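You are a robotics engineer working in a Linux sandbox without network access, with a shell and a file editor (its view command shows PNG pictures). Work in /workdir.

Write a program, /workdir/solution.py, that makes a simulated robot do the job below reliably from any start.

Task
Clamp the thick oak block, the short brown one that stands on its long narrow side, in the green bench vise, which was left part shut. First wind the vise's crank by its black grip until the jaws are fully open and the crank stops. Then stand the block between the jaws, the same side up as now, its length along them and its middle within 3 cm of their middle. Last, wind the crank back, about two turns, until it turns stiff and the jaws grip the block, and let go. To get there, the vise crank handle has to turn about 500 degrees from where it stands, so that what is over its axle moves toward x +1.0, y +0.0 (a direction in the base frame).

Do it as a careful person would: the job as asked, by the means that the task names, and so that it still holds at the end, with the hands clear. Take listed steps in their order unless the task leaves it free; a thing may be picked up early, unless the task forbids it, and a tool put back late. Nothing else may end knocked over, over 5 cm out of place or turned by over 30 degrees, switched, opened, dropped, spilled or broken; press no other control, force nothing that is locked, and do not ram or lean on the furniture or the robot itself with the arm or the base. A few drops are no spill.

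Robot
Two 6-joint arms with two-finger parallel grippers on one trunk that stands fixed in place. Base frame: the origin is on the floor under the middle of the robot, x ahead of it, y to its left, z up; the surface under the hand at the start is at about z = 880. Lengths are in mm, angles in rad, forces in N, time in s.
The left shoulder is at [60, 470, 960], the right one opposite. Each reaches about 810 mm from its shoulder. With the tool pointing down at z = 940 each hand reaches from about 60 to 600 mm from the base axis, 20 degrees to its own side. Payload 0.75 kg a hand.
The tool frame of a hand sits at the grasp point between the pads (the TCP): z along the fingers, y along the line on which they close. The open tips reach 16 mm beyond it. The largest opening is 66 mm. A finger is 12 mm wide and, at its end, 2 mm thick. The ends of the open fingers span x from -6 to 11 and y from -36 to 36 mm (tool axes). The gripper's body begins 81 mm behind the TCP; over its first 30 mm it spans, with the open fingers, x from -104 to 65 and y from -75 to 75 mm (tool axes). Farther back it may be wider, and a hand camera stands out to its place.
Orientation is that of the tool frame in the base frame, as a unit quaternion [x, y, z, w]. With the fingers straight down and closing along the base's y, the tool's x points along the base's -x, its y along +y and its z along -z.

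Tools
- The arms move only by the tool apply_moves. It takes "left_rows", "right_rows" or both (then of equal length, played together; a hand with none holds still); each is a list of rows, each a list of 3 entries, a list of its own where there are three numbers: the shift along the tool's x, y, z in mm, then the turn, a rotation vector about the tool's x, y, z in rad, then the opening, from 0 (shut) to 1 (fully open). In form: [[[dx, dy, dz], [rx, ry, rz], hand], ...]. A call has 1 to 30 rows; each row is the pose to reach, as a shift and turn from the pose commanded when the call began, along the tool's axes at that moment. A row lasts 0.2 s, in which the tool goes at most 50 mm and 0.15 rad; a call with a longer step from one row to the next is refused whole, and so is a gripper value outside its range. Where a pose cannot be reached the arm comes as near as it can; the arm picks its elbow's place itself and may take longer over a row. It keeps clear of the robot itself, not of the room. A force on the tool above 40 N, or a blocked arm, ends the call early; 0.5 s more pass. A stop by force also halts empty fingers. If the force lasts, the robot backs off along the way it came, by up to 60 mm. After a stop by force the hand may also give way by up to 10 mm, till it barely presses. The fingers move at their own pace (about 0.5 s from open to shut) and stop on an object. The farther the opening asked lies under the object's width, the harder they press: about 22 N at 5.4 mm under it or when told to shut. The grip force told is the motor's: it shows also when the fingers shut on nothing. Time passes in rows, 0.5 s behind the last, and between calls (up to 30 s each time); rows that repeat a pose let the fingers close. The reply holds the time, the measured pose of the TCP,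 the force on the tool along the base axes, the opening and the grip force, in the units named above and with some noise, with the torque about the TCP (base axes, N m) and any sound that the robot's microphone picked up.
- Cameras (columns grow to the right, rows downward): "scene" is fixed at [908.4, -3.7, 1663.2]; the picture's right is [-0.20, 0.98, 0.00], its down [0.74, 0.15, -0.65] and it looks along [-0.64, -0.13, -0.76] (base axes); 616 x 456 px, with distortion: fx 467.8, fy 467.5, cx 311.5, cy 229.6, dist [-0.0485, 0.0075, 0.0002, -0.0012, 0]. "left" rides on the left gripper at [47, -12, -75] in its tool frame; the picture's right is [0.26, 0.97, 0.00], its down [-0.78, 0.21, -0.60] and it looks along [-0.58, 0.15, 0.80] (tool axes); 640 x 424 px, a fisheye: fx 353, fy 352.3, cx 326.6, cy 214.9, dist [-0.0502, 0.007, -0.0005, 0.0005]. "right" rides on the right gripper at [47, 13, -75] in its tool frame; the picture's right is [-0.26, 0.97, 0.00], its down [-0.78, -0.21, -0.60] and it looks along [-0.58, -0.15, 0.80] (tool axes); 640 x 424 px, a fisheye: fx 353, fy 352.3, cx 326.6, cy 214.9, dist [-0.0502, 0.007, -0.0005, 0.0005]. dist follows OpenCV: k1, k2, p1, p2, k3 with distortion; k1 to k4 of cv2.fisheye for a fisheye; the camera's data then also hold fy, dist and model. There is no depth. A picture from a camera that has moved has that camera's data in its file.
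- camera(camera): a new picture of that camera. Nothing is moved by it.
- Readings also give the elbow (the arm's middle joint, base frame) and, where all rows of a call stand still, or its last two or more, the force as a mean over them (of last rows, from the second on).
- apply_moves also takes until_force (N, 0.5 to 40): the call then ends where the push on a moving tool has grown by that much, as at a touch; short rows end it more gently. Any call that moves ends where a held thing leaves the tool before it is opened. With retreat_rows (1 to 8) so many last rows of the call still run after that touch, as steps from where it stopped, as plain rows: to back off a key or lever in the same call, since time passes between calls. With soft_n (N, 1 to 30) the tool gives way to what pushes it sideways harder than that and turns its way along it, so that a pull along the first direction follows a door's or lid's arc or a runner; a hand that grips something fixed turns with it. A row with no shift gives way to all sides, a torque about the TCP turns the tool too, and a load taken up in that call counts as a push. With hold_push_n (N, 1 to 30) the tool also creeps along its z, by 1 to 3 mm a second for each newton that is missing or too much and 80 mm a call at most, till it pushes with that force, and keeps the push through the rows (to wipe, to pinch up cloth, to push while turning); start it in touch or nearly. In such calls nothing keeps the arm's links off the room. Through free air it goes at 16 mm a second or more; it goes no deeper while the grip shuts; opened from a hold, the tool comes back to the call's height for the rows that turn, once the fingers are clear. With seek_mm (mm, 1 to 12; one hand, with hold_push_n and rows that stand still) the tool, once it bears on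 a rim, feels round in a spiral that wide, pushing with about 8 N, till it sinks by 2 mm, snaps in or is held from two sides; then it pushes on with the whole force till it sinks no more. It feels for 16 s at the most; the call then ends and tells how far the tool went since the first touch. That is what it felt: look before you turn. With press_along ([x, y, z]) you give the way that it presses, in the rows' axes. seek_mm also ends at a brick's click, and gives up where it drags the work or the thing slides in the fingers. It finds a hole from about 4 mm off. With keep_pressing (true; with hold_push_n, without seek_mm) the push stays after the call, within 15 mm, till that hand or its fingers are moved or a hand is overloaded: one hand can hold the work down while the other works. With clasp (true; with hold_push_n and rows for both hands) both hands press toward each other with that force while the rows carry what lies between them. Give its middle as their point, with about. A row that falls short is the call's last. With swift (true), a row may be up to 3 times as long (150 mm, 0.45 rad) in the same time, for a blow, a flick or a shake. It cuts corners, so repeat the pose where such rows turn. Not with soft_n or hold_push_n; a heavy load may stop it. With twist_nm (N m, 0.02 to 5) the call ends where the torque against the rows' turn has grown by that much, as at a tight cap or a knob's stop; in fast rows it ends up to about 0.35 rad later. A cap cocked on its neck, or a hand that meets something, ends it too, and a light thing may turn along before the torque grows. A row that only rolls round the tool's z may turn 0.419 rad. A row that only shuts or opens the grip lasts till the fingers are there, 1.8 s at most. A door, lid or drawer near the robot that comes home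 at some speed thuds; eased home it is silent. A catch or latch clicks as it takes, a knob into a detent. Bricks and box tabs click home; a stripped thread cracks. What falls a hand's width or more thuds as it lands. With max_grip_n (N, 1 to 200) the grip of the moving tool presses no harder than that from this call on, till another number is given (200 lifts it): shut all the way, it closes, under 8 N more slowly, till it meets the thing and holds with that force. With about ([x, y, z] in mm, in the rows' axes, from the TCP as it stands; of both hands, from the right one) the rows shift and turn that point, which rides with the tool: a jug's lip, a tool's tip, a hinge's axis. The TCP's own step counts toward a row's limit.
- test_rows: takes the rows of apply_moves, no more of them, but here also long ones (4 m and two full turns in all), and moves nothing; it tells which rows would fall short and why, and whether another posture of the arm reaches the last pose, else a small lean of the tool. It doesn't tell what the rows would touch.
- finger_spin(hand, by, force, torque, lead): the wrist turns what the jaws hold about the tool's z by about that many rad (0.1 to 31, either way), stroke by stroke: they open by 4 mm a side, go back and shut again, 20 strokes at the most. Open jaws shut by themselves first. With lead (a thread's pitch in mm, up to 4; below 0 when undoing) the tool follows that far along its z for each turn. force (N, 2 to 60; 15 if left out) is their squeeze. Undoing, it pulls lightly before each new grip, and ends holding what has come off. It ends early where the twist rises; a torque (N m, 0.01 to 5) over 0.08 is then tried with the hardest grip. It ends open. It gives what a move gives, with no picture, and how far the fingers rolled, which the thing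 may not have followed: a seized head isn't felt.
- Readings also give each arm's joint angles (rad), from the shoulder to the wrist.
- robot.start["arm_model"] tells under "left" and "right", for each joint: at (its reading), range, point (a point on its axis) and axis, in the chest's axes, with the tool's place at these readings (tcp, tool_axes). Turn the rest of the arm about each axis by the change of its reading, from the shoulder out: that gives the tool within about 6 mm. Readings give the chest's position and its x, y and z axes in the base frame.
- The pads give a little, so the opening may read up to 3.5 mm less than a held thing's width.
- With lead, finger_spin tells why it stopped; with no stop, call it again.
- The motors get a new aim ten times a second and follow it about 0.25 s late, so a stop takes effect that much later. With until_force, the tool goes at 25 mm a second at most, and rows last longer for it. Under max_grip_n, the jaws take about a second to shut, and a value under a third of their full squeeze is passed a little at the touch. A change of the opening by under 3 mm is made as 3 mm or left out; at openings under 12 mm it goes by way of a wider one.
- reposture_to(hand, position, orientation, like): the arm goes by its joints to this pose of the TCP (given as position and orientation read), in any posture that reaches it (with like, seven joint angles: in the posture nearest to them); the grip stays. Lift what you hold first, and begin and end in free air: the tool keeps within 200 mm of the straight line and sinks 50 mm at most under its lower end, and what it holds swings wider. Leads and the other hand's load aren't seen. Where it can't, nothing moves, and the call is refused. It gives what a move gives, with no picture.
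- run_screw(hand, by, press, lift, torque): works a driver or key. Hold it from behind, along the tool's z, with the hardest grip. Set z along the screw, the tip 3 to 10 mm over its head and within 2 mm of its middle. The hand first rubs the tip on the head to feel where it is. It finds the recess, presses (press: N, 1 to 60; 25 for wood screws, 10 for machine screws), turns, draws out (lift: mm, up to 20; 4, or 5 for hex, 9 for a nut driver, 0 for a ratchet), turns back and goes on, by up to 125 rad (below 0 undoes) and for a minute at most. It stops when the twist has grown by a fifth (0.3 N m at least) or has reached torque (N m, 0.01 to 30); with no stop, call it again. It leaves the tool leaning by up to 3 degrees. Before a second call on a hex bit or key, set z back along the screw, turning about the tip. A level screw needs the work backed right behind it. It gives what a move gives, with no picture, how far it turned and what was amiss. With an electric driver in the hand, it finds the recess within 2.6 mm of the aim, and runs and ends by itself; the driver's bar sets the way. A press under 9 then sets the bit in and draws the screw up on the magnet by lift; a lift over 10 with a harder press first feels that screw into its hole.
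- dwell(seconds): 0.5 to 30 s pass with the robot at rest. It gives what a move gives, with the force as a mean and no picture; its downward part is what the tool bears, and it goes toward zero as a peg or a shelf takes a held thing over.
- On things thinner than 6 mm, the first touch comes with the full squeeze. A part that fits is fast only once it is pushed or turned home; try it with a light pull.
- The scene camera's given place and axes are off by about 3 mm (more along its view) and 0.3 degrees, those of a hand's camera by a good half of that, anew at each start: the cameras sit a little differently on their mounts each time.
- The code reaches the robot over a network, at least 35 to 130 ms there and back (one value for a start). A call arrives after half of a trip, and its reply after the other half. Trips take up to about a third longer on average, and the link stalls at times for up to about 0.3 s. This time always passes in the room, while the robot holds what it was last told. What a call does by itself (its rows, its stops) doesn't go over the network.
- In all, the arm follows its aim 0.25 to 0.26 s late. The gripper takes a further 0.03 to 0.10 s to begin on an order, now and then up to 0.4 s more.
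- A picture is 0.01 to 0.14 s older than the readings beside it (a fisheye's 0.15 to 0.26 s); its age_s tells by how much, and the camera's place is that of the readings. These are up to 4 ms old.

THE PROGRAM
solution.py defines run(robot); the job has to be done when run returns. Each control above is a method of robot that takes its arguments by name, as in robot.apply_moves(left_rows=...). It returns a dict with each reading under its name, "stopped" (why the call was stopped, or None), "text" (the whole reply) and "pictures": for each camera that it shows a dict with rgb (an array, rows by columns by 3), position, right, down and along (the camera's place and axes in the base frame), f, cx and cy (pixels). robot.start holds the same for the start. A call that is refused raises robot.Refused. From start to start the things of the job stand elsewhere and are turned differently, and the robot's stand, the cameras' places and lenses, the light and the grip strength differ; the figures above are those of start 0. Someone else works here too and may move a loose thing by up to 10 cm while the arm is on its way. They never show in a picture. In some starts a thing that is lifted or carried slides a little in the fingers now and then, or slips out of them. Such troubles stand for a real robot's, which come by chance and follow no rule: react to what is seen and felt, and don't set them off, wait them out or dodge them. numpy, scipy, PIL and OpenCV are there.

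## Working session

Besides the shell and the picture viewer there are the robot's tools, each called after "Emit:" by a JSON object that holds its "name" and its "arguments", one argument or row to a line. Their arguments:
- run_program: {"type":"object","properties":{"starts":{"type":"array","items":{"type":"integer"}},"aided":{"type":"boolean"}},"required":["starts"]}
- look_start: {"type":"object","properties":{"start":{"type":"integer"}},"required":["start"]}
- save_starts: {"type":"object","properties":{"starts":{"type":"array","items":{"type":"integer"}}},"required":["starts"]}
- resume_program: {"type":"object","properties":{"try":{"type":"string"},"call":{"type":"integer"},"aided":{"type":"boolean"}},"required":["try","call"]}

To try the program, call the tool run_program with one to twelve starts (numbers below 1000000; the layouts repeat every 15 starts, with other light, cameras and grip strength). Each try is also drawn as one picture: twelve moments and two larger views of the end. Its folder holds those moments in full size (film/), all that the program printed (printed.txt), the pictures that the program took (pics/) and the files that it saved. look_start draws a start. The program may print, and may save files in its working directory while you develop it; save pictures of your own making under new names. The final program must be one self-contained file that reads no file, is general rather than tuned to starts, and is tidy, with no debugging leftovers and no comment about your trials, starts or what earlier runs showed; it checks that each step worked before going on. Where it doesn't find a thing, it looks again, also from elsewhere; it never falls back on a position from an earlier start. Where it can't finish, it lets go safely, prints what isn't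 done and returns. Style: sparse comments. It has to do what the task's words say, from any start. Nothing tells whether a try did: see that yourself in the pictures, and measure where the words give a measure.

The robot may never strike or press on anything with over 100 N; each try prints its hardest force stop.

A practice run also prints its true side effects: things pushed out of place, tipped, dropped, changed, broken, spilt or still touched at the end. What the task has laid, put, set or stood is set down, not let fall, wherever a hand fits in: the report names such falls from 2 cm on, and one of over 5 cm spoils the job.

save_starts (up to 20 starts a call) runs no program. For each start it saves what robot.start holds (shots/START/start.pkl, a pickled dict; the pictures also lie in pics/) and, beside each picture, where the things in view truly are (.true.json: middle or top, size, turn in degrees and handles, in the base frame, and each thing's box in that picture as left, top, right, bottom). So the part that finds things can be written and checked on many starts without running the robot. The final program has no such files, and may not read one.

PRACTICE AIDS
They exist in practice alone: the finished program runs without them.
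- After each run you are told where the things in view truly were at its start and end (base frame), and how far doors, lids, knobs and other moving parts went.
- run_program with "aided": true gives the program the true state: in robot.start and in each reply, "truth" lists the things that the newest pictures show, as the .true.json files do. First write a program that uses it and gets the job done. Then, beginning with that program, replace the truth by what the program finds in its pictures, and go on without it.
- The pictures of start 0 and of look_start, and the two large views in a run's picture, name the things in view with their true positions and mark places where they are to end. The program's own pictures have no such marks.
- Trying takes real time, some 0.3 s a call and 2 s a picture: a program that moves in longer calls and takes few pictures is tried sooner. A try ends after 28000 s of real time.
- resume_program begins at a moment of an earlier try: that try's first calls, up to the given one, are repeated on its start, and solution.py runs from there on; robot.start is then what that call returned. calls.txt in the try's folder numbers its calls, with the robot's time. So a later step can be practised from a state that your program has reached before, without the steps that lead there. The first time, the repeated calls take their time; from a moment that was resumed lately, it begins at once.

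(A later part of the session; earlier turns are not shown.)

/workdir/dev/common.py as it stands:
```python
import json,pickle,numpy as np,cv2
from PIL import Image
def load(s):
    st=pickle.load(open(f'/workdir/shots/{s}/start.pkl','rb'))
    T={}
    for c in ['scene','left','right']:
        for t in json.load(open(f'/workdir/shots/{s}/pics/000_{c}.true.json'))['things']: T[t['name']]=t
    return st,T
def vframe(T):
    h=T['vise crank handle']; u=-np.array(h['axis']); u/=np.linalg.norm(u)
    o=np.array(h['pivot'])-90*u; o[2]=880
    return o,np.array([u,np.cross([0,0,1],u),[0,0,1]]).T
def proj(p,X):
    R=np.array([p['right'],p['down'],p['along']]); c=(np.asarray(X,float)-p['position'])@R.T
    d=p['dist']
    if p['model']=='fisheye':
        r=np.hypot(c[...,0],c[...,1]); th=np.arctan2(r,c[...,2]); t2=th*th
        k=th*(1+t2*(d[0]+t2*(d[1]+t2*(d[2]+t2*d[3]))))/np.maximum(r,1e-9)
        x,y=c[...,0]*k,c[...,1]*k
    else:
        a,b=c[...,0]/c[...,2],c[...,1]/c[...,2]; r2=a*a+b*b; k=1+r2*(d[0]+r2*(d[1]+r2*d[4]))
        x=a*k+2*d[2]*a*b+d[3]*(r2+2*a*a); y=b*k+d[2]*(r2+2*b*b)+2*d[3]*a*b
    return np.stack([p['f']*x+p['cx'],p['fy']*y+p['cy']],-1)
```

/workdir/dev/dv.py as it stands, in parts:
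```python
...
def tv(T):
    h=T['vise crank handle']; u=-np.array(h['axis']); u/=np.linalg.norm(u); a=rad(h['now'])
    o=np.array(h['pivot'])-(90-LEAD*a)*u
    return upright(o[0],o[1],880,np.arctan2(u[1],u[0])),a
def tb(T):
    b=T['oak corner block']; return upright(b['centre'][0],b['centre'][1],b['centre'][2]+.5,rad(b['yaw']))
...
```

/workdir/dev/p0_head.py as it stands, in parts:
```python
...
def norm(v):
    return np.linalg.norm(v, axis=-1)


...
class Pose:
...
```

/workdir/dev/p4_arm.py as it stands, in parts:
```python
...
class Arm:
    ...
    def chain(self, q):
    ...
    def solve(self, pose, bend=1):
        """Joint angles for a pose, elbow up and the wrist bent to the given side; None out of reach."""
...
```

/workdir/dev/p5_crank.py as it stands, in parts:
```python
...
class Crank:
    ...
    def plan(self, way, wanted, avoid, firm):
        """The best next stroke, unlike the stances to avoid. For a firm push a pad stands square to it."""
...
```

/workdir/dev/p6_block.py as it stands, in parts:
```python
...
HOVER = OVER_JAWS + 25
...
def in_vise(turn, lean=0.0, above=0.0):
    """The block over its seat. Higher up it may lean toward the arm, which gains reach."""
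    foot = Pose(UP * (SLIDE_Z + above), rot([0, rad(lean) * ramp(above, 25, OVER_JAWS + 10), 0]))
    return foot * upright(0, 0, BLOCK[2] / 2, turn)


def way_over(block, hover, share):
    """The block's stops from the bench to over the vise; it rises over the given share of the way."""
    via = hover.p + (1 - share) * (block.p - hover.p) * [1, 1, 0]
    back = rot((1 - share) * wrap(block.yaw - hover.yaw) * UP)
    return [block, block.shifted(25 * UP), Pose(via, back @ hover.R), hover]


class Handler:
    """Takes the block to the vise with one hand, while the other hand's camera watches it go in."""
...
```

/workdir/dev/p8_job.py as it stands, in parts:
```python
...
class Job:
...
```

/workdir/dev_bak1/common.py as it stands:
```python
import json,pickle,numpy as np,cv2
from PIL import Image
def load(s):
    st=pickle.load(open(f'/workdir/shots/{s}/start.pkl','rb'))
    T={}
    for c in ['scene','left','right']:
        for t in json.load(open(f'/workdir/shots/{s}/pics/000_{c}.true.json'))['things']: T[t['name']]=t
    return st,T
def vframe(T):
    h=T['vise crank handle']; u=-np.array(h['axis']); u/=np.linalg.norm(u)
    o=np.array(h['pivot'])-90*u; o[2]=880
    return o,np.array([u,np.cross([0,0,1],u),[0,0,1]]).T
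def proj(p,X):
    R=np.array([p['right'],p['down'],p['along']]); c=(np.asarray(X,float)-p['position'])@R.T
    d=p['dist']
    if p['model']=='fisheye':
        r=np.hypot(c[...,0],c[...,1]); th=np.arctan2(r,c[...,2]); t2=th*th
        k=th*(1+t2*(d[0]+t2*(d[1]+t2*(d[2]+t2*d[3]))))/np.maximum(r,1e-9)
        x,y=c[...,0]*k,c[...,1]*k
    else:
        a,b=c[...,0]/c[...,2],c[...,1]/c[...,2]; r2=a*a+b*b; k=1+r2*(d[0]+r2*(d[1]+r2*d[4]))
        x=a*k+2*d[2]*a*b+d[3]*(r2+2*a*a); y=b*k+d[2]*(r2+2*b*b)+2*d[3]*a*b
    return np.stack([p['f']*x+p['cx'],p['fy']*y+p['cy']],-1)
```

```bash
cd /workdir/dev; cat > t13.py <<'E'
from dv import *
class Rb: pass
np.set_printoptions(precision=2,linewidth=220)
rb=Rb(); rb.start=pickle.load(open('/workdir/shots/14/start.pkl','rb')); L=Arm(rb,'left')
R=[r for r in pickle.load(open(sys.argv[1],'rb')) if r['side']=='left']
pq=None;pa=None
for r in R:
    q=L.solve(Pose(*r['pose']),np.sign(r['q'][4])); q=r['q'] if q is None else q
    pose,pts,ax=L.chain(r['q']); J=np.vstack([np.cross(ax,(pose.p-pts)/1000).T,ax.T])
    tau=J.T@np.r_[r['f'],r['t']]; qa=r['qa'] if r['qa'] is not None else q*np.nan
    if pq is not None: print('S' if r['stopped'] else ' ',q[1:3],'mv',(q-pq)[:3]*100,'cmdmv',(qa-pa)[:3]*100,'lag',(qa-q)[:3]*100,'qerr',(r['q']-q)[1:3]*100,'tau',tau[:3],'F %.0f'%norm(r['f']))
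    pq=q;pa=qa
E
python3 t13.py ../runs/009_start14/rec.pkl
```

```text
  [0.97 0.37] mv [  65.3   132.99 -116.5 ] cmdmv [  65.07  135.38 -115.68] lag [0.12 0.24 1.76] qerr [0.06 0.02] tau [-0.52 -3.21 -1.39] F 6
  [1.06 0.31] mv [-10.44   8.53  -5.8 ] cmdmv [-10.79   3.03   4.53] lag [-0.23 -5.26 12.1 ] qerr [-0.47  0.72] tau [ 0.53 -2.92 -1.6 ] F 6
  [1.04 0.39] mv [-0.08 -2.21  7.96] cmdmv [-0.01 -0.05  0.08] lag [-0.16 -3.1   4.22] qerr [ 0.14 -0.44] tau [-2.65  1.5   2.5 ] F 19
  [1.02 0.45] mv [-0.22 -1.4   5.79] cmdmv [-0.16 -2.66  3.34] lag [-0.1  -4.37  1.77] qerr [-0.16  0.37] tau [ 3.09  2.12 -0.33] F 16
  [1.03 0.41] mv [-0.06  0.69 -3.82] cmdmv [ 0.07 -1.02 -2.93] lag [ 0.03 -6.08  2.65] qerr [-0.36  0.59] tau [0.02 5.15 2.39] F 9
  [1.02 0.39] mv [ 0.04 -0.69 -1.34] cmdmv [ 0.13 -1.79  1.02] lag [ 0.11 -7.18  5.02] qerr [-0.17  0.33] tau [1.61 3.44 0.69] F 13
  [1.05 0.4 ] mv [-0.12  2.26  0.27] cmdmv [-0.36  9.28 -4.36] lag [-0.13 -0.15  0.39] qerr [ 0.38 -0.83] tau [-2.45 -0.78  1.04] F 16
  [1.05 0.47] mv [-0.12  0.22  6.92] cmdmv [-0.37 -0.49  9.38] lag [-0.38 -0.87  2.85] qerr [ 0.16 -0.25] tau [-1.64 -1.54  0.19] F 10
  [1.04 0.5 ] mv [-0.5  -0.64  3.7 ] cmdmv [-0.38 -0.71  2.55] lag [-0.26 -0.94  1.7 ] qerr [ 0.29 -0.25] tau [ 1.46 -2.93 -2.43] F 11
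  [1.04 0.5 ] mv [-0.02  0.1  -0.  ] cmdmv [ 0.12 -0.24 -0.82] lag [-0.13 -1.28  0.88] qerr [ 0.3  -0.65] tau [-1.8   1.57  2.23] F 14
  [1.05 0.47] mv [ 0.01  0.73 -3.48] cmdmv [ 0.14 -0.29 -0.92] lag [ 0.   -2.3   3.45] qerr [ 0.27 -0.57] tau [-4.09  1.58  3.39] F 27
  [1.05 0.48] mv [-0.01 -0.33  0.69] cmdmv [ 0.13 -0.94  2.4 ] lag [ 0.14 -2.9   5.16] qerr [ 0.3  -0.66] tau [ 0.09 -1.99 -1.29] F 3
  [1.04 0.52] mv [-0.   -0.72  4.52] cmdmv [ 0.14 -0.59  1.68] lag [ 0.28 -2.77  2.31] qerr [ 0.32 -0.78] tau [ 1.69 -1.05 -1.39] F 9
  [1.04 0.53] mv [-0.   -0.24  0.56] cmdmv [0. 0. 0.] lag [ 0.29 -2.53  1.75] qerr [ 0.36 -0.64] tau [ 1.74 -1.05 -1.65] F 11
  [1.05 0.49] mv [ 0.05  1.08 -4.06] cmdmv [ 0.    0.24 -3.14] lag [ 0.23 -3.37  2.66] qerr [ 0.18 -0.28] tau [-3.56  4.56  4.98] F 27
  [1.06 0.46] mv [-0.06  0.79 -2.68] cmdmv [ 0.    0.54 -3.73] lag [ 0.29 -3.62  1.62] qerr [-0.31  0.5 ] tau [-2.62  4.06  3.86] F 20
  [1.06 0.42] mv [ 0.05  0.69 -4.36] cmdmv [ 0.    0.98 -4.6 ] lag [ 0.24 -3.33  1.38] qerr [ 0.3  -0.73] tau [-3.    3.55  3.57] F 21
  [1.09 0.31] mv [ -0.04   2.69 -10.47] cmdmv [ 0.    1.75 -6.14] lag [ 0.27 -4.27  5.72] qerr [ 0.51 -1.06] tau [-1.85  1.85  1.78] F 13
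  [1.1  0.27] mv [-0.02  0.79 -3.69] cmdmv [  0.     4.36 -11.39] lag [ 0.29 -0.7  -1.98] qerr [ 0.42 -1.17] tau [-2.55  1.38  1.44] F 12
  [1.08 0.28] mv [-0.04 -1.67  0.9 ] cmdmv [nan nan nan] lag [nan nan nan] qerr [ 2.49 -4.87] tau [-1.73  0.34  0.56] F 8
  [1.07 0.26] mv [ 1.02 -0.62 -2.21] cmdmv [nan nan nan] lag [ 0.49 -2.81  2.6 ] qerr [ 2.21 -4.46] tau [-1.25 -0.24  0.06] F 5
S [1.11 0.42] mv [ 1.57  3.24 15.47] cmdmv [ 1.07  6.05 12.88] lag [0. 0. 0.] qerr [ 0.07 -0.03] tau [ 4.76 -0.78 -3.49] F 32
S [1.05 0.47] mv [ 0.3  -6.03  5.72] cmdmv [ 0.3  -6.03  5.72] lag [0. 0. 0.] qerr [ 0.5  -0.85] tau [-1.34  1.05  1.39] F 8
S [1.02 0.51] mv [ 0.56 -2.74  4.07] cmdmv [ 0.56 -2.74  4.07] lag [0. 0. 0.] qerr [-0.06  0.18] tau [-3.56  2.39  3.72] F 24
S [1.   0.58] mv [ 0.94 -1.51  6.2 ] cmdmv [ 0.94 -1.51  6.2 ] lag [0. 0. 0.] qerr [-0.15  0.09] tau [-2.01  1.34  2.53] F 16
S [0.96 0.63] mv [ 0.41 -4.05  5.12] cmdmv [ 0.41 -4.05  5.12] lag [0. 0. 0.] qerr [-0.   -0.13] tau [-5.33  3.65  6.13] F 35
S [0.94 0.67] mv [ 0.87 -2.3   4.07] cmdmv [ 0.87 -2.3   4.07] lag [0. 0. 0.] qerr [ 0.1 -0.2] tau [-4.72  3.6   6.21] F 34
S [0.91 0.69] mv [ 1.24 -2.97  2.68] cmdmv [ 1.24 -2.97  2.68] lag [0. 0. 0.] qerr [-0.13  0.12] tau [-4.77  3.96  6.09] F 30
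  [0.8  0.68] mv [  4.34 -10.95  -1.18] cmdmv [  4.36 -15.66  -2.75] lag [ 0.02 -4.7  -1.57] qerr [0.02 0.  ] tau [0.78 5.69 2.46] F 11
  [0.74 0.66] mv [ 1.2  -6.55 -1.91] cmdmv [ 1.4  -4.98 -3.79] lag [ 0.23 -3.14 -3.45] qerr [ 0.27 -0.48] tau [0.14 6.04 3.32] F 11
  [0.73 0.66] mv [ 1.68 -0.83 -0.18] cmdmv [ 1.58 -1.8   1.72] lag [ 0.13 -4.11 -1.55] qerr [-0.1  -0.01] tau [ 4.62  3.26 -1.96] F 29
  [0.71 0.67] mv [ 1.36 -2.05  0.67] cmdmv [ 1.29 -2.5   2.  ] lag [ 0.06 -4.56 -0.22] qerr [-0.16  0.43] tau [1.71 3.95 0.22] F 15
  [0.68 0.69] mv [ 1.33 -2.71  2.67] cmdmv [ 1.34 -1.99  1.48] lag [ 0.06 -3.84 -1.4 ] qerr [-0.04  0.16] tau [ 3.58  3.98 -0.93] F 23
  [0.67 0.71] mv [ 1.61 -1.33  1.31] cmdmv [ 1.43 -0.56 -1.45] lag [-0.11 -3.07 -4.16] qerr [ 0.38 -0.75] tau [2.15 5.32 1.27] F 14
  [0.66 0.7 ] mv [ 2.05 -0.51 -0.59] cmdmv [ 1.92 -0.84  0.1 ] lag [-0.24 -3.4  -3.47] qerr [-0.01 -0.16] tau [2.11 4.8  0.76] F 15
  [0.64 0.74] mv [ 1.85 -2.54  3.57] cmdmv [ 1.97 -1.87  3.43] lag [-0.11 -2.73 -3.61] qerr [ 0.13 -0.03] tau [ 5.69  2.64 -3.41] F 35
  [0.64 0.75] mv [ 2.4  -0.04  0.95] cmdmv [ 2.24 -0.46  1.88] lag [-0.27 -3.14 -2.68] qerr [-0.02  0.02] tau [ 4.86  2.18 -3.72] F 34
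  [0.63 0.76] mv [ 1.88 -0.56  1.43] cmdmv [ 1.96 -1.26  2.4 ] lag [-0.2  -3.84 -1.7 ] qerr [-0.17  0.29] tau [ 5.73  3.06 -3.26] F 34
  [0.62 0.78] mv [ 2.23 -1.1   1.85] cmdmv [ 2.23 -1.4   2.19] lag [-0.2  -4.14 -1.36] qerr [ 0.13 -0.25] tau [ 3.59  2.66 -2.51] F 27
  [0.61 0.8 ] mv [ 1.98 -1.13  1.98] cmdmv [ 2.15 -0.91  1.41] lag [-0.02 -3.92 -1.93] qerr [-0.14  0.17] tau [ 5.03  3.02 -3.32] F 33
  [0.6  0.81] mv [ 2.4  -0.43  0.69] cmdmv [ 2.34 -0.23  0.22] lag [-0.09 -3.72 -2.41] qerr [ 0.09 -0.12] tau [ 2.43  3.73 -0.76] F 19
  [0.6  0.81] mv [ 2.44 -0.07  0.07] cmdmv [ 2.09 -0.14  0.13] lag [-0.43 -3.79 -2.35] qerr [-0.04  0.1 ] tau [ 3.68  2.9  -2.1 ] F 24
  [0.6  0.81] mv [ 1.57 -0.51  0.77] cmdmv [ 1.81 -0.28  0.42] lag [-0.18 -3.56 -2.7 ] qerr [ 0.27 -0.46] tau [ 4.71  2.8  -3.34] F 32
  [0.59 0.82] mv [ 2.57 -0.28  0.55] cmdmv [ 2.43  0.18 -0.26] lag [-0.32 -3.1  -3.52] qerr [ 0.05 -0.02] tau [ 5.29  3.25 -3.29] F 33
  [0.6  0.81] mv [ 2.15  0.13 -1.15] cmdmv [ 2.02  0.56 -0.98] lag [-0.45 -2.67 -3.35] qerr [-0.28  0.33] tau [-0.71  4.98  2.98] F 11
  [0.59 0.81] mv [ 2.08 -0.41 -0.27] cmdmv [ 2.03  0.54 -0.01] lag [-0.5  -1.72 -3.09] qerr [ 0.13 -0.1 ] tau [-1.77  3.97  3.34] F 13
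  [0.59 0.8 ] mv [ 1.96 -0.11 -0.82] cmdmv [ 2.11  1.26 -0.29] lag [-0.35 -0.35 -2.55] qerr [ 0.13 -0.38] tau [-2.42  2.13  3.02] F 16
  [0.59 0.8 ] mv [ 2.24  0.2  -0.06] cmdmv [ 2.29  1.9  -0.41] lag [-0.3   1.35 -2.89] qerr [ 0.23 -0.51] tau [-3.9   2.05  4.5 ] F 26
```

```bash
cd /workdir/dev; sed -i 's/J=np.vstack(\[np.cross(ax,(pose.p-pts)\/1000).T,ax.T\])/J=np.vstack([np.cross(ax,(pts[4]-pts)\/1000).T,0*ax.T])/; s/,.qerr.,(r\[.q.\]-q)\[1:3\]\*100//; s/%norm(r\[.f.\]))/%norm(r["f"]),r["t"])/' t13.py; python3 t13.py ../runs/009_start14/rec.pkl
```

```text
  [0.97 0.37] mv [  65.3   132.99 -116.5 ] cmdmv [  65.07  135.38 -115.68] lag [0.12 0.24 1.76] tau [-0.25 -3.65 -1.83] F 6 [-0.06, 0.52, 0.13]
  [1.06 0.31] mv [-10.44   8.53  -5.8 ] cmdmv [-10.79   3.03   4.53] lag [-0.23 -5.26 12.1 ] tau [ 0.4  -2.76 -1.44] F 6 [-0.02, 0.35, 0.3]
  [1.04 0.39] mv [-0.08 -2.21  7.96] cmdmv [-0.01 -0.05  0.08] lag [-0.16 -3.1   4.22] tau [ 0.46 -0.93  0.07] F 19 [-0.03, 0.25, 0.18]
  [1.02 0.45] mv [-0.22 -1.4   5.79] cmdmv [-0.16 -2.66  3.34] lag [-0.1  -4.37  1.77] tau [0.69 3.71 1.26] F 16 [0.0, 0.22, 0.22]
  [1.03 0.41] mv [-0.06  0.69 -3.82] cmdmv [ 0.07 -1.02 -2.93] lag [ 0.03 -6.08  2.65] tau [-0.69  5.45  2.69] F 9 [-0.05, -0.27, -0.34]
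  [1.02 0.39] mv [ 0.04 -0.69 -1.34] cmdmv [ 0.13 -1.79  1.02] lag [ 0.11 -7.18  5.02] tau [-0.4   4.8   2.05] F 13 [0.02, -0.12, -0.03]
  [1.05 0.4 ] mv [-0.12  2.26  0.27] cmdmv [-0.36  9.28 -4.36] lag [-0.13 -0.15  0.39] tau [ 0.12 -2.67 -0.86] F 16 [0.13, -0.08, -0.05]
  [1.05 0.47] mv [-0.12  0.22  6.92] cmdmv [-0.37 -0.49  9.38] lag [-0.38 -0.87  2.85] tau [ 0.03 -2.75 -1.03] F 10 [0.21, 0.11, 0.25]
  [1.04 0.5 ] mv [-0.5  -0.64  3.7 ] cmdmv [-0.38 -0.71  2.55] lag [-0.26 -0.94  1.7 ] tau [ 0.29 -1.92 -1.42] F 11 [0.03, 0.32, 0.34]
  [1.04 0.5 ] mv [-0.02  0.1  -0.  ] cmdmv [ 0.12 -0.24 -0.82] lag [-0.13 -1.28  0.88] tau [ 0.25 -0.06  0.6 ] F 14 [-0.15, -0.01, -0.08]
  [1.05 0.47] mv [ 0.01  0.73 -3.48] cmdmv [ 0.14 -0.29 -0.92] lag [ 0.   -2.3   3.45] tau [-0.17 -1.42  0.39] F 27 [-0.26, -0.2, -0.34]
  [1.05 0.48] mv [-0.01 -0.33  0.69] cmdmv [ 0.13 -0.94  2.4 ] lag [ 0.14 -2.9   5.16] tau [-0.31 -1.58 -0.87] F 3 [-0.09, -0.1, -0.15]
  [1.04 0.52] mv [-0.   -0.72  4.52] cmdmv [ 0.14 -0.59  1.68] lag [ 0.28 -2.77  2.31] tau [ 0.57 -0.16 -0.5 ] F 9 [0.22, 0.1, 0.25]
  [1.04 0.53] mv [-0.   -0.24  0.56] cmdmv [0. 0. 0.] lag [ 0.29 -2.53  1.75] tau [ 0.14  0.11 -0.49] F 11 [-0.04, 0.27, 0.12]
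  [1.05 0.49] mv [ 0.05  1.08 -4.06] cmdmv [ 0.    0.24 -3.14] lag [ 0.23 -3.37  2.66] tau [0.16 1.49 1.91] F 27 [-0.04, -0.35, -0.36]
  [1.06 0.46] mv [-0.06  0.79 -2.68] cmdmv [ 0.    0.54 -3.73] lag [ 0.29 -3.62  1.62] tau [-0.05  1.97  1.76] F 20 [-0.02, -0.38, -0.32]
  [1.06 0.42] mv [ 0.05  0.69 -4.36] cmdmv [ 0.    0.98 -4.6 ] lag [ 0.24 -3.33  1.38] tau [-0.22  1.25  1.28] F 21 [0.03, -0.31, -0.29]
  [1.09 0.31] mv [ -0.04   2.69 -10.47] cmdmv [ 0.    1.75 -6.14] lag [ 0.27 -4.27  5.72] tau [-0.2   0.53  0.47] F 13 [-0.01, -0.34, -0.29]
  [1.1  0.27] mv [-0.02  0.79 -3.69] cmdmv [  0.     4.36 -11.39] lag [ 0.29 -0.7  -1.98] tau [-0.91  0.13  0.18] F 12 [0.06, -0.33, -0.23]
  [1.08 0.28] mv [-0.04 -1.67  0.9 ] cmdmv [nan nan nan] lag [nan nan nan] tau [-0.78 -0.35 -0.13] F 8 [0.07, -0.39, -0.3]
  [1.07 0.26] mv [ 1.02 -0.62 -2.21] cmdmv [nan nan nan] lag [ 0.49 -2.81  2.6 ] tau [-0.76 -0.57 -0.27] F 5 [-0.13, -0.26, -0.33]
S [1.11 0.42] mv [ 1.57  3.24 15.47] cmdmv [ 1.07  6.05 12.88] lag [0. 0. 0.] tau [-0.19  3.3   0.59] F 32 [-0.16, -0.08, 0.07]
S [1.05 0.47] mv [ 0.3  -6.03  5.72] cmdmv [ 0.3  -6.03  5.72] lag [0. 0. 0.] tau [-0.05 -0.06  0.29] F 8 [0.17, 0.03, 0.09]
S [1.02 0.51] mv [ 0.56 -2.74  4.07] cmdmv [ 0.56 -2.74  4.07] lag [0. 0. 0.] tau [-0.17 -0.34  0.99] F 24 [-0.06, -0.32, -0.27]
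S [1.   0.58] mv [ 0.94 -1.51  6.2 ] cmdmv [ 0.94 -1.51  6.2 ] lag [0. 0. 0.] tau [ 0.36 -0.5   0.69] F 16 [0.09, -0.32, -0.17]
S [0.96 0.63] mv [ 0.41 -4.05  5.12] cmdmv [ 0.41 -4.05  5.12] lag [0. 0. 0.] tau [-0.3  -0.47  2.01] F 35 [-0.01, -0.31, -0.25]
S [0.94 0.67] mv [ 0.87 -2.3   4.07] cmdmv [ 0.87 -2.3   4.07] lag [0. 0. 0.] tau [ 0.17 -0.43  2.18] F 34 [-0.05, -0.3, -0.27]
S [0.91 0.69] mv [ 1.24 -2.97  2.68] cmdmv [ 1.24 -2.97  2.68] lag [0. 0. 0.] tau [-0.38  0.3   2.42] F 30 [0.03, -0.23, -0.16]
  [0.8  0.68] mv [  4.34 -10.95  -1.18] cmdmv [  4.36 -15.66  -2.75] lag [ 0.02 -4.7  -1.57] tau [-0.25  6.24  3.01] F 11 [-0.21, -0.14, -0.34]
  [0.74 0.66] mv [ 1.2  -6.55 -1.91] cmdmv [ 1.4  -4.98 -3.79] lag [ 0.23 -3.14 -3.45] tau [-0.26  5.99  3.26] F 11 [-0.25, -0.1, -0.39]
  [0.73 0.66] mv [ 1.68 -0.83 -0.18] cmdmv [ 1.58 -1.8   1.72] lag [ 0.13 -4.11 -1.55] tau [-0.19  6.7   1.48] F 29 [-0.19, 0.0, -0.23]
  [0.71 0.67] mv [ 1.36 -2.05  0.67] cmdmv [ 1.29 -2.5   2.  ] lag [ 0.06 -4.56 -0.22] tau [-0.95  5.75  2.02] F 15 [-0.13, -0.2, -0.35]
  [0.68 0.69] mv [ 1.33 -2.71  2.67] cmdmv [ 1.34 -1.99  1.48] lag [ 0.06 -3.84 -1.4 ] tau [-0.41  6.78  1.87] F 23 [-0.07, -0.23, -0.32]
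  [0.67 0.71] mv [ 1.61 -1.33  1.31] cmdmv [ 1.43 -0.56 -1.45] lag [-0.11 -3.07 -4.16] tau [-0.26  6.79  2.74] F 14 [-0.24, -0.09, -0.41]
  [0.66 0.7 ] mv [ 2.05 -0.51 -0.59] cmdmv [ 1.92 -0.84  0.1 ] lag [-0.24 -3.4  -3.47] tau [-0.54  6.48  2.43] F 15 [-0.21, -0.07, -0.39]
  [0.64 0.74] mv [ 1.85 -2.54  3.57] cmdmv [ 1.97 -1.87  3.43] lag [-0.11 -2.73 -3.61] tau [-0.23  6.77  0.72] F 35 [-0.18, -0.04, -0.34]
  [0.64 0.75] mv [ 2.4  -0.04  0.95] cmdmv [ 2.24 -0.46  1.88] lag [-0.27 -3.14 -2.68] tau [-1.01  6.36  0.47] F 34 [-0.14, -0.19, -0.36]
  [0.63 0.76] mv [ 1.88 -0.56  1.43] cmdmv [ 1.96 -1.26  2.4 ] lag [-0.2  -3.84 -1.7 ] tau [-0.2   7.18  0.86] F 34 [-0.25, -0.05, -0.41]
  [0.62 0.78] mv [ 2.23 -1.1   1.85] cmdmv [ 2.23 -1.4   2.19] lag [-0.2  -4.14 -1.36] tau [-1.13  5.94  0.77] F 27 [-0.24, -0.04, -0.34]
  [0.61 0.8 ] mv [ 1.98 -1.13  1.98] cmdmv [ 2.15 -0.91  1.41] lag [-0.02 -3.92 -1.93] tau [-0.77  7.02  0.67] F 33 [-0.2, -0.06, -0.39]
  [0.6  0.81] mv [ 2.4  -0.43  0.69] cmdmv [ 2.34 -0.23  0.22] lag [-0.09 -3.72 -2.41] tau [-1.04  6.04  1.56] F 19 [-0.23, -0.02, -0.4]
  [0.6  0.81] mv [ 2.44 -0.07  0.07] cmdmv [ 2.09 -0.14  0.13] lag [-0.43 -3.79 -2.35] tau [-0.73  5.9   0.9 ] F 24 [-0.28, -0.02, -0.42]
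  [0.6  0.81] mv [ 1.57 -0.51  0.77] cmdmv [ 1.81 -0.28  0.42] lag [-0.18 -3.56 -2.7 ] tau [-0.94  6.68  0.54] F 32 [-0.14, -0.19, -0.37]
  [0.59 0.82] mv [ 2.57 -0.28  0.55] cmdmv [ 2.43  0.18 -0.26] lag [-0.32 -3.1  -3.52] tau [-0.57  7.25  0.72] F 33 [-0.25, -0.06, -0.41]
  [0.6  0.81] mv [ 2.15  0.13 -1.15] cmdmv [ 2.02  0.56 -0.98] lag [-0.45 -2.67 -3.35] tau [-0.81  5.14  3.14] F 11 [-0.28, -0.02, -0.36]
  [0.59 0.81] mv [ 2.08 -0.41 -0.27] cmdmv [ 2.03  0.54 -0.01] lag [-0.5  -1.72 -3.09] tau [-0.93  3.39  2.76] F 13 [-0.24, 0.0, -0.42]
  [0.59 0.8 ] mv [ 1.96 -0.11 -0.82] cmdmv [ 2.11  1.26 -0.29] lag [-0.35 -0.35 -2.55] tau [-0.76  0.96  1.85] F 16 [-0.24, 0.02, -0.42]
  [0.59 0.8 ] mv [ 2.24  0.2  -0.06] cmdmv [ 2.29  1.9  -0.41] lag [-0.3   1.35 -2.89] tau [-0.48 -0.23  2.22] F 26 [-0.16, -0.1, -0.38]
```

```bash
cd /workdir/dev; cat > t14.py <<'E'
from dv import *
class Rb: pass
np.set_printoptions(precision=2,linewidth=220)
for s in map(int,sys.argv[1:]):
    st,T=load(s); V,a=tv(T); rb=Rb(); rb.start=st; j=Job(rb); j.vise=V
    j.angle=0; h=Handler(j); B=tb(T); c=h.plan(B)
    P=[B]+way_over(B,V*in_vise(c.turn,c.lean,HOVER),c.share)[2:]+[V*in_vise(c.turn)]
    print(s,B.p,V.p[:2],*[c.arm.solve(p*c.grip)[[1,2,4]] for p in P])
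E
OMP_NUM_THREADS=1 python3 t14.py 0 1 2 3 4 5 6 7 > a.txt & OMP_NUM_THREADS=1 python3 t14.py 8 9 10 11 12 13 14 > b.txt; wait; cat a.txt b.txt
```

```text
plan merit,side,tilt,turn,lean,share,ease,gap 0.44 right 25.0 -1.57 0 0.4 0.39 25.5
0 [ 605.  -222.   922.5] [ 370.   -194.67] [0.63 1.04 1.1 ] [0.35 0.96 1.47] [-0.    1.44  1.42] [-0.    1.71  1.17]
plan merit,side,tilt,turn,lean,share,ease,gap 0.31 left 60.0 -1.57 5 0.4 0.28 25.16
1 [670.  298.  922.5] [399.75 123.25] [0.9  0.81 1.29] [0.59 0.85 1.58] [0.53 0.94 1.89] [0.6  1.09 1.81]
plan merit,side,tilt,turn,lean,share,ease,gap 0.4 right 50.0 -1.57 0 0.2 0.36 25.5
2 [ 710.  -237.   922.5] [ 370.   -194.67] [0.77 0.95 0.67] [0.5  0.89 1.  ] [-0.14  1.77  1.14] [-0.09  1.99  0.97]
plan merit,side,tilt,turn,lean,share,ease,gap 0.37 right 5.0 -1.57 0 0 0.27 12.09
3 [ 517.  -362.   922.5] [ 370.   -294.67] [0.35 1.43 1.27] [0.4  0.82 1.84] [-0.04  1.43  1.68] [-0.06  1.71  1.41]
plan merit,side,tilt,turn,lean,share,ease,gap 0.38 left 25.0 -1.57 10 0.2 0.33 23.64
4 [560.  267.  922.5] [399.75 123.25] [0.58 1.11 1.35] [0.41 0.87 1.6 ] [0.35 0.97 1.72] [0.49 1.   1.72]
plan merit,side,tilt,turn,lean,share,ease,gap 0.42 right 35.0 -1.57 0 0.4 0.31 26.73
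5 [ 674.  -245.   922.5] [ 370.   -244.67] [0.75 0.88 0.97] [0.3  1.1  1.22] [-0.2   1.72  1.23] [-0.18  1.97  1.  ]
plan merit,side,tilt,turn,lean,share,ease,gap 0.42 right 35.0 -1.57 0 0.4 0.35 25.5
6 [ 673.  -257.   922.5] [ 370.   -194.67] [0.72 0.93 0.94] [0.32 1.06 1.24] [-0.07  1.58  1.28] [-0.05  1.83  1.06]
plan merit,side,tilt,turn,lean,share,ease,gap 0.45 right 20.0 -1.57 0 0.4 0.32 24.85
7 [ 602.  -231.   922.5] [ 370.   -194.67] [0.66 0.96 1.21] [0.4  0.85 1.59] [0.04 1.38 1.5 ] [0.03 1.65 1.24]
plan merit,side,tilt,turn,lean,share,ease,gap 0.44 right 10.0 -1.57 -5 0 0.3 22.05
8 [ 534.  -333.   922.5] [ 370.   -294.67] [0.38 1.4  1.2 ] [0.4  0.83 1.72] [-0.14  1.55  1.54] [-0.1   1.78  1.32]
plan merit,side,tilt,turn,lean,share,ease,gap 0.43 right 30.0 -1.57 0 0.4 0.32 25.81
9 [ 638.  -211.   922.5] [ 370.   -194.67] [0.73 0.88 1.07] [0.38 0.95 1.39] [-0.04  1.51  1.35] [-0.03  1.77  1.11]
plan merit,side,tilt,turn,lean,share,ease,gap 0.4 right 45.0 -1.57 0 0.4 0.37 25.5
10 [ 663.  -176.   922.5] [ 420.   -144.67] [0.76 0.94 0.82] [0.44 0.96 1.15] [0.11 1.44 1.19] [0.14 1.67 0.99]
plan merit,side,tilt,turn,lean,share,ease,gap 0.35 left 35.0 -1.57 10 0.4 0.32 23.64
11 [602.  257.  922.5] [399.75 123.25] [0.75 0.88 1.4 ] [0.46 0.85 1.61] [0.38 0.99 1.75] [0.52 1.02 1.74]
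plan merit,side,tilt,turn,lean,share,ease,gap 0.43 right 30.0 -1.57 0 0.4 0.33 25.5
12 [ 664.  -274.   922.5] [ 420.   -194.67] [0.71 0.91 1.03] [0.42 0.87 1.39] [0.07 1.38 1.33] [0.08 1.64 1.09]
plan merit,side,tilt,turn,lean,share,ease,gap 0.39 right 50.0 -1.57 0 0.4 0.31 25.62
13 [ 714.  -218.   922.5] [ 370.   -194.67] [0.84 0.84 0.73] [0.31 1.2  0.95] [-0.14  1.77  1.14] [-0.09  1.99  0.97]
plan merit,side,tilt,turn,lean,share,ease,gap 0.19 left 55.0 -1.57 10 0.4 0.18 23.64
14 [668.  282.  922.5] [469.75 123.25] [0.95 0.67 1.35] [0.67 0.67 1.56] [0.61 0.76 1.77] [0.75 0.77 1.78]
```

```bash
cd /workdir/runs; cut -c1-210 008_start1/printed.txt | head -120
```

```text
crank arm left {1: np.float64(0.9837117539785805), -1: np.float64(1.9835977463598018)}
reposture [ 1.3 -0.6  2.6  1.3 -0.2 -1. ] [ 1.3 -0.6  2.6  1.3 -0.2 -1. ] None t_joint angles: [-0.002, -0.337, 0.0, 1.585, 0.002, 1.901, -0.003]
right_elbow: [16.9, -469.8, 1263.1]
chest position: [0.1, 0.0, 960.1]
chest axes: [[1.0, 0.0, 0.0], [0.0, 1.0, 0.0], [0.0, 0.0, 1.0]]
  sight 1 m 0.47 n 230 grip 0.50 ang 500.0 (was 500.0) true 500.0 err [ 2.4 -4.4  3.4] [ 0.8 -2.5 -0.9]
  sight 2 m 0.42 n 233 grip 0.58 ang 500.1 (was 500.0) true 500.0 err [-4.2 -9.7  3.5] [ 0.1 -2.  -2.1]
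  take 500.13 60 -5.0 off [ 0.5  0.6 -1.2] [ 1.3 -0.   2.8  0.7 -0.8 -0.4]
    sent 460 done 466.5 lead 6.3 push 11 [  9.6 -13.1 -11.2] 17.2 [ 0.9  1.  -9.1] 466.1
    sent 420 done 423.1 lead 3.0 push -1 [-6.6 -4.4  4.1] 16.9 [-3.9 -0.5 -3.3] 421.9
    sent 390 done 393.3 lead 3.2 push 0 [-11.6   1.1   9.8] 16.6 [-5.1 -0.6 -2.1] 392.6
  sight 3 m 0.44 n 172 grip 0.52 ang 392.4 (was 393.3) true 392.4 err [ -5.4 -13.1   5.9] [ 1.2 -0.8 -1.6]
  sight 4 m 0.45 n 203 grip 0.58 ang 392.4 (was 392.4) true 392.4 err [-6.7 -8.3  4. ] [ 0.4 -1.9 -1.3]
  take 392.4 70 -123.28 off [ 0.2 -0.4 -0.2] [ 1.5  0.1  2.8  1.  -1.6 -2.4]
    sent 352 done 353.3 lead 0.9 push 10 [-6.5 -7.8 -0.7] 19.0 [-0.5 -1.3 -0. ] 355.9
    sent 312 done 311.6 lead -0.8 push -3 [ 6.8 -9.9 -5.7] 18.7 [ 1.   0.7 -0.5] 314.6
    sent 272 done 271.3 lead -1.1 push 8 [-9.5  3.8  7.8] 18.2 [-2.9 -1.  -1.6] 276.0
    sent 269 done 267.8 lead -1.3 push 9 [-9.8  0.   8.8] 18.2 [-3.  -0.9 -1.8] 272.8
  sight 5 m 0.45 n 242 grip 0.35 ang 270.4 (was 267.8) true 270.8 err [ -1.4 -10.1   4.9] [ 1.5 -2.  -2.2]
  take 270.37 50 -72.82 off [ 0.1  0.  -1.8] [ 1.1  0.   2.8  1.  -1.2 -1.7]
    sent 230 done 227.8 lead -2.5 push -5 [-0.9 -8.9 -0.9] 17.4 [-1.1 -1.6 -3.1] 226.5
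    sent 190 done 191.0 lead 0.7 push -0 [-0.1 -2.5  7.2] 17.2 [0.9 0.3 0.5] 193.4
    sent 183 done 183.3 lead 0.8 push -2 [ 0.1 -3.   5.4] 17.2 [0.8 0.7 0.1] 186.4
  sight 6 m 0.47 n 206 grip 0.56 ang 186.7 (was 183.3) true 186.7 err [ -2.7 -10.6   2.3] [-0.1 -1.7 -2.8]
  take 186.71 50 -3.3 off [ 0.3  0.  -0.9] [ 0.8 -0.1  2.8  0.1 -0.5 -0.2]
    sent 147 done 148.1 lead 1.4 push -7 [-4.5 -1.   6.6] 16.6 [-0.2  2.2 -1.8] 149.6
    sent 107 done 108.6 lead 1.9 push -8 [-2.6  3.3  8. ] 16.6 [-1.1  1.6 -2.9] 110.6
    sent 78 done 80.3 lead 1.9 push -9 [-3.6  3.   8.8] 16.6 [-1.8  0.8 -2.7] 82.9
left REPLY ["left hand out of reach, approached as far as the arm can: row 3 (row 3: the arm would meet the robot's body; short by 21.0 mm and 0.0 rad)"]
left NO ROUTE
left NO ROUTE
left NO ROUTE
left NO ROUTE
left NO ROUTE
left REPLY ['left hand out of reach, approached as far as the arm can: row 18 (row 18: joint 6 at its end (1 is at the shoulder); short by 22.0 mm and 0.105 rad)']
  sight 7 m 0.46 n 247 grip 0.62 ang 87.6 (was 80.3) true 84.3 err [-9.8 -0.   0.6] [ 3.8  1.3 -2.8]
left REPLY ['stopped in row 5 (left hand): the force on the tool passed its limit at 46 N (the readings are from after the stop); the commanded pose is now the measured one']
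open False 87.57
reposture [ 0.7 -0.6  2.3 -1.9  0.2  2.2] [ 0.7 -0.6  2.3 -1.9  0.2  2.2] None  1.585, 0.003, 1.901, -0.003]
right_elbow: [16.9, -469.8, 1263.1]
chest position: [0.1, 0.0, 960.1]
chest axes: [[1.0, 0.0, 0.0], [0.0, 1.0, 0.0], [0.0, 0.0, 1.0]]
stops so far: 1, the hardest at 46 N
  cand s 12.6 m 0.44 n 39 [ 431.1 -201.1  923.2] 140.03 oak 1.00 0.06
  cand s 11.6 m 0.39 n 44 [667.1 299.  923.7] 44.24 oak 1.00 0.09
  cand s 11.1 m 0.43 n 37 [ 485.9 -244.8  922.9] 143.96 oak 1.00 0.04
  cand s 10.1 m 0.37 n 43 [ 358.1 -127.1  919.4] 133.3 oak 1.00 0.06
plan merit,side,tilt,turn,lean,share,ease,gap 0.32 left 55.0 -1.57 5 0.4 0.27 24.83
  block 9 left s 46.4 m 0.50 n 124 oak 1.00 0.14 [678.7 293.2 925.1] [ 0.1 -2.1 42.7] true [670.0, 298.0, 922.0] 45.0
  block 10 left s 27.1 m 0.46 n 81 oak 1.00 0.08 [675.4 296.5 924.3] [ 0.7 -1.8 42.6] true [670.0, 298.0, 922.0] 45.0
  block 11 left s 34.1 m 0.42 n 117 oak 0.90 0.14 [674.1 293.5 925.2] [-1.8 -2.6 42.5] true [670.0, 298.0, 922.0] 45.0
grasp off [ -0.9  -0.2 -13.8] [674.1 293.5 925.2] [ 0.5  0.9  0.8 -1.   1.2  1.6]
width 37.7
post True [ 407.7 -108.9 1083.8]
carry [-0.3 -0.7 -8.5] [ 1.2  1.  44.4] 37.7 [669.0, 297.0, 939.0]
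carry [ 7.2 -5.7 10.5] [-5.8  6.9 33.9] 37.7 [567.0, 224.0, 1090.0]
carry [-2.4  0.1  3.5] [-1.3  8.2 23.8] 37.7 [392.0, 131.0, 1085.0]
  align 12 right m 0.40 n 285 ang 92 [-8.1 -2.7 -6.2] [-0.4 -2.   2.4]
  held 12 right m 0.59 n 71 rel [  9.7  -0.  206.1] [2.  2.8 4.2] true [ 10.5   0.  205. ] 48.0 sd [2.1 1.9 0.6] [0.5 1.3 0.7] moved [-1.8  4.2  0.2]
  align 13 scene m 0.42 n 47 ang 92 [-0.5 -0.1 -0.3] [-0.  0.  0.]
  held 13 scene m 0.52 n 25 rel [  9.6   0.2 205.9] [2.  3.5 4.2] true [ 10.5   0.  205. ] 48.0 sd [1.  1.  0.4] [0.4 1.1 0.5] moved [-0.1 -0.2 -0.2]
over 80.0 [12.6  3.   7.1]
  align 14 right m 0.40 n 286 ang 92 [-8.2 -2.6 -6.1] [-0.4 -1.9  2.4]
  held 14 right m 0.56 n 77 rel [  4.6  -0.2 200.9] [-0.2  4.7 -1.4] true [  4.8   0.  200. ] 44.0 sd [1.7 1.6 0.5] [0.5 1.2 0.7] moved [-1.2  1.  -0.9]
  align 15 scene m 0.37 n 53 ang 91 [-0.9 -0.  -0.8] [-0.  0.  0.]
  held 15 scene m 0.54 n 23 rel [  4.3   0.1 200.9] [-0.1  5.2 -1.4] true [  4.8   0.  200. ] 44.0 sd [1.  1.  0.4] [0.5 1.  0.6] moved [-0.  -0.4 -0. ]
over 80.0 [2.9 0.7 1.8]
  align 16 right m 0.39 n 287 ang 92 [-8.1 -2.6 -6. ] [-0.4 -2.   2.4]
  held 16 right m 0.55 n 77 rel [  5.   -0.8 200.9] [-0.3  4.6 -1.6] true [  4.8   0.  200. ] 44.0 sd [1.7 1.6 0.5] [0.5 1.2 0.7] moved [0.1 0.8 0. ]
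  align 17 scene m 0.36 n 52 ang 91 [-0.6 -0.1 -0.4] [-0.  0.  0.]
  held 17 scene m 0.52 n 23 rel [  4.6  -0.3 200.9] [-0.1  5.3 -1.5] true [  4.8   0.  201. ] 44.0 sd [1.  1.  0.4] [0.5 1.  0.6] moved [-0.  -0.6 -0. ]
over 62.0 [ 3.5  1.5 16.9]
  align 18 right m 0.42 n 242 ang 92 [-8.  -2.6 -6.3] [-0.5 -2.   2.4]
  held 18 right m 0.63 n 77 rel [  5.4  -1.  184.1] [-0.6  4.9  0.1] true [  4.8   0.  184. ] 45.0 sd [1.7 1.5 0.6] [0.5 1.2 0.6] moved [-0.1  0.9 -0.4]
  align 19 scene m 0.38 n 45 ang 91 [-1.   0.1 -0.8] [-0.  0.  0.]
  held 19 scene m 0.49 n 23 rel [  4.1   0.2 184.4] [-0.3  5.3  0.4] true [  4.8   0.  184. ] 45.0 sd [1.  1.  0.4] [0.5 1.  0.5] moved [ 0.  -1.8  0.4]
over 62.0 [2.3 1.4 1.1]
down 50.0 [-0.6  0.5 -0.6] [ 1.9 -0.1  8.8] [-9.7 17.7 -6.8] [397.0, 124.0, 1052.0]
down 38.5 [-0.  -0.3  0.6] [1.9 0.3 8.2] [-5.6  9.6 -2.9] [399.0, 123.0, 1042.0]
down 27.0 [ 0.8 -1.2  0.7] [1.2 1.3 7.4] [ 0.6 -4.5  2.9] [400.0, 121.0, 1030.0]
down 15.5 [-0.1  0.3  0.9] [1.3 1.  6.4] [ 1.4 -3.4  3.9] [399.0, 122.0, 1019.0]
down 4.0 [0.4 0.4 0.6] [0.9 0.7 5.8] [ 0.6 -3.4  2.4] [400.0, 123.0, 1007.0]
seat [0.8 0.3 3.6] [0.7 0.9 1.9] [  3.2 -10.    9.9] [400.0, 122.0, 1006.0]
seat [1.1 0.2 3.5] [ 0.6  1.1 -3. ] [  1.7 -13.   15.2] [400.0, 122.0, 1006.0]
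seat [1.4 0.1 3.5] [ 0.4  1.1 -8. ] [  4.2 -17.5  20.5] [400.0, 122.0, 1006.0]
  align 20 right m 0.42 n 174 ang 91 [-7.6 -2.  -6.5] [-0.1 -2.1  2.6]
  held 20 right m 0.56 n 45 rel [ -0.7  -1.2 126. ] [-0.9  0.1  0. ] true [ -1.5   0.7 126. ] 45.0 sd [1.7 1.6 1. ] [0.8 1.3 0.7] moved [-0.1  0.3  0. ]
  align 21 scene m 0.34 n 43 ang 89 [-2.8 -0.1 -1.8] [-0.   0.1 -0. ]
  held 21 scene m 0.50 n 17 rel [ -2.1  -0.  126.8] [-0.6  0.1  0.2] true [ -1.5   0.7 126. ] 45.0 sd [1.2 1.1 0.7] [0.7 1.2 0.6] moved [ 0.2 -1.8  0.8]
seated [1.3 0.4 3.5]
left REPLY ['stopped in row 5 (left hand): the force on the tool passed its limit at 40 N (the readings are from after the stop); the commanded pose is now the measured one']
left REPLY ['stopped in row 4 (left hand): the force on the tool passed its limit at 49 N (the readings are from after the stop); the commanded pose is now the measured one']
reposture [ 0.3 -0.2  2.  -1.3 -0.2  2.2] [ 0.3 -0.1  2.  -1.3 -0.2  2.1] None 0, 1.534, 0.009, 1.977, -0.01]
right_elbow: [7.9, -470.0, 1261.0]
chest position: [0.1, 0.0, 960.1]
chest axes: [[1.0, 0.0, 0.0], [0.0, 1.0, 0.0], [0.0, 0.0, 1.0]]
stops so far: 3, the hardest at 49 N
  sight 23 m 0.50 n 203 grip 0.63 ang 103.3 (was 87.6) true 103.3 err [-12.1  -6.    5.8] [-1.4 -0.9 -2.6]
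  sight 24 m 0.49 n 202 grip 0.63 ang 103.5 (was 103.3) true 103.3 err [-14.4  -6.9   2.5] [-0.5 -0.5 -3.1]
  sight 25 m 0.50 n 252 grip 0.59 ang 103.4 (was 103.5) true 103.3 err [-10.   -7.9   3. ] [-1.1 -1.1 -2.8]
  take 103.4 50 61.65 off [-0.3 -0.4 -0.2] [ 0.6 -0.   2.8 -0.9 -1.   1.5]
    sent 143 done 145.8 lead -2.4 push -8 [11.4 -5.2 -6.3] 16.9 [ 2.1  1.2 -2.7] 144.0
    sent 150 done 150.7 lead -0.6 push -2 [ 5.4 -3.3 -0.6] 16.6 [ 0.7 -0.5 -1.4] 148.4
  sight 26 m 0.50 n 204 grip 0.51 ang 149.2 (was 150.7) true 148.4 err [ -8.3 -10.5   2.7] [-1.2 -0.9 -3. ]
  take 149.17 50 29.34 off [-0.2 -0.1 -0.1] [ 0.7 -0.   2.8 -0.7 -0.7  0.9]
    sent 189 done 188.3 lead 0.9 push -2 [10.  -8.6 -0.6] 16.4 [-0.8 -0.3 -3.3] 184.0
    sent 229 done 227.4 lead 1.8 push -6 [11.8  1.8 -0.5] 16.4 [ 0.1  3.3 -5.7] 223.4
    sent 269 done 265.7 lead 2.8 push -7 [12.2  3.2  6. ] 16.4 [ 2.3  5.8 -4.5] 263.6
  sight 27 m 0.47 n 190 grip 0.67 ang 260.6 (was 265.7) true 261.4 err [ -5.5 -12.    3.8] [ 0.6 -1.8 -3.1]
  take 260.55 70 4.28 off [ 0.7 -0.3  0.2] [ 0.2 -0.2  2.9 -0.8 -0.9  0.4]
    sent 301 done 296.7 lead 3.8 push 16 [ 28.8 -11.8 -11.2] 19.2 [ 5.4  2.7 -3.1] 298.0
    sent 341 done 339.8 lead 0.7 push 3 [13.  -4.7 10.9] 19.5 [2.3 0.7 3.1] 343.6
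    sent 381 done 380.0 lead 0.6 push 11 [13.8 -4.3 12.8] 19.5 [ 1.3 -0.4  0.6] 384.2
    sent 385 done 384.3 lead 0.6 push 11 [14.2 -3.5  9. ] 19.5 [ 1.4 -0.5  0.4] 388.4
  sight 28 m 0.31 n 173 grip 0.45 ang 386.3 (was 384.3) true 388.5 err [-12.1 -11.3  -1.6] [ 1.7  0.  -1.2]
  sight 29 m 0.38 n 339 grip 0.40 ang 388.5 (was 386.3) true 388.5 err [-8.5 -7.8  3.5] [-0.2 -1.2 -2.2]
  take 388.49 60 110.72 off [-0.1 -0.7 -0.4] [ 0.5 -0.   2.9 -0.8 -1.6  2.1]
    sent 428 done 429.9 lead -1.4 push -3 [ 9.8 -9.3 -3.1] 17.7 [-0.4 -2.1 -1.6] 429.4
    sent 468 done 465.0 lead 3.5 push 7 [ 1.8 -3.3  7.1] 17.4 [ 0.2 -2.9  4.7] 464.5
    sent 499 done 496.1 lead 3.1 push 4 [ 6.7 -5.9  7.5] 17.4 [-0.8 -4.   2.9] 495.1
```

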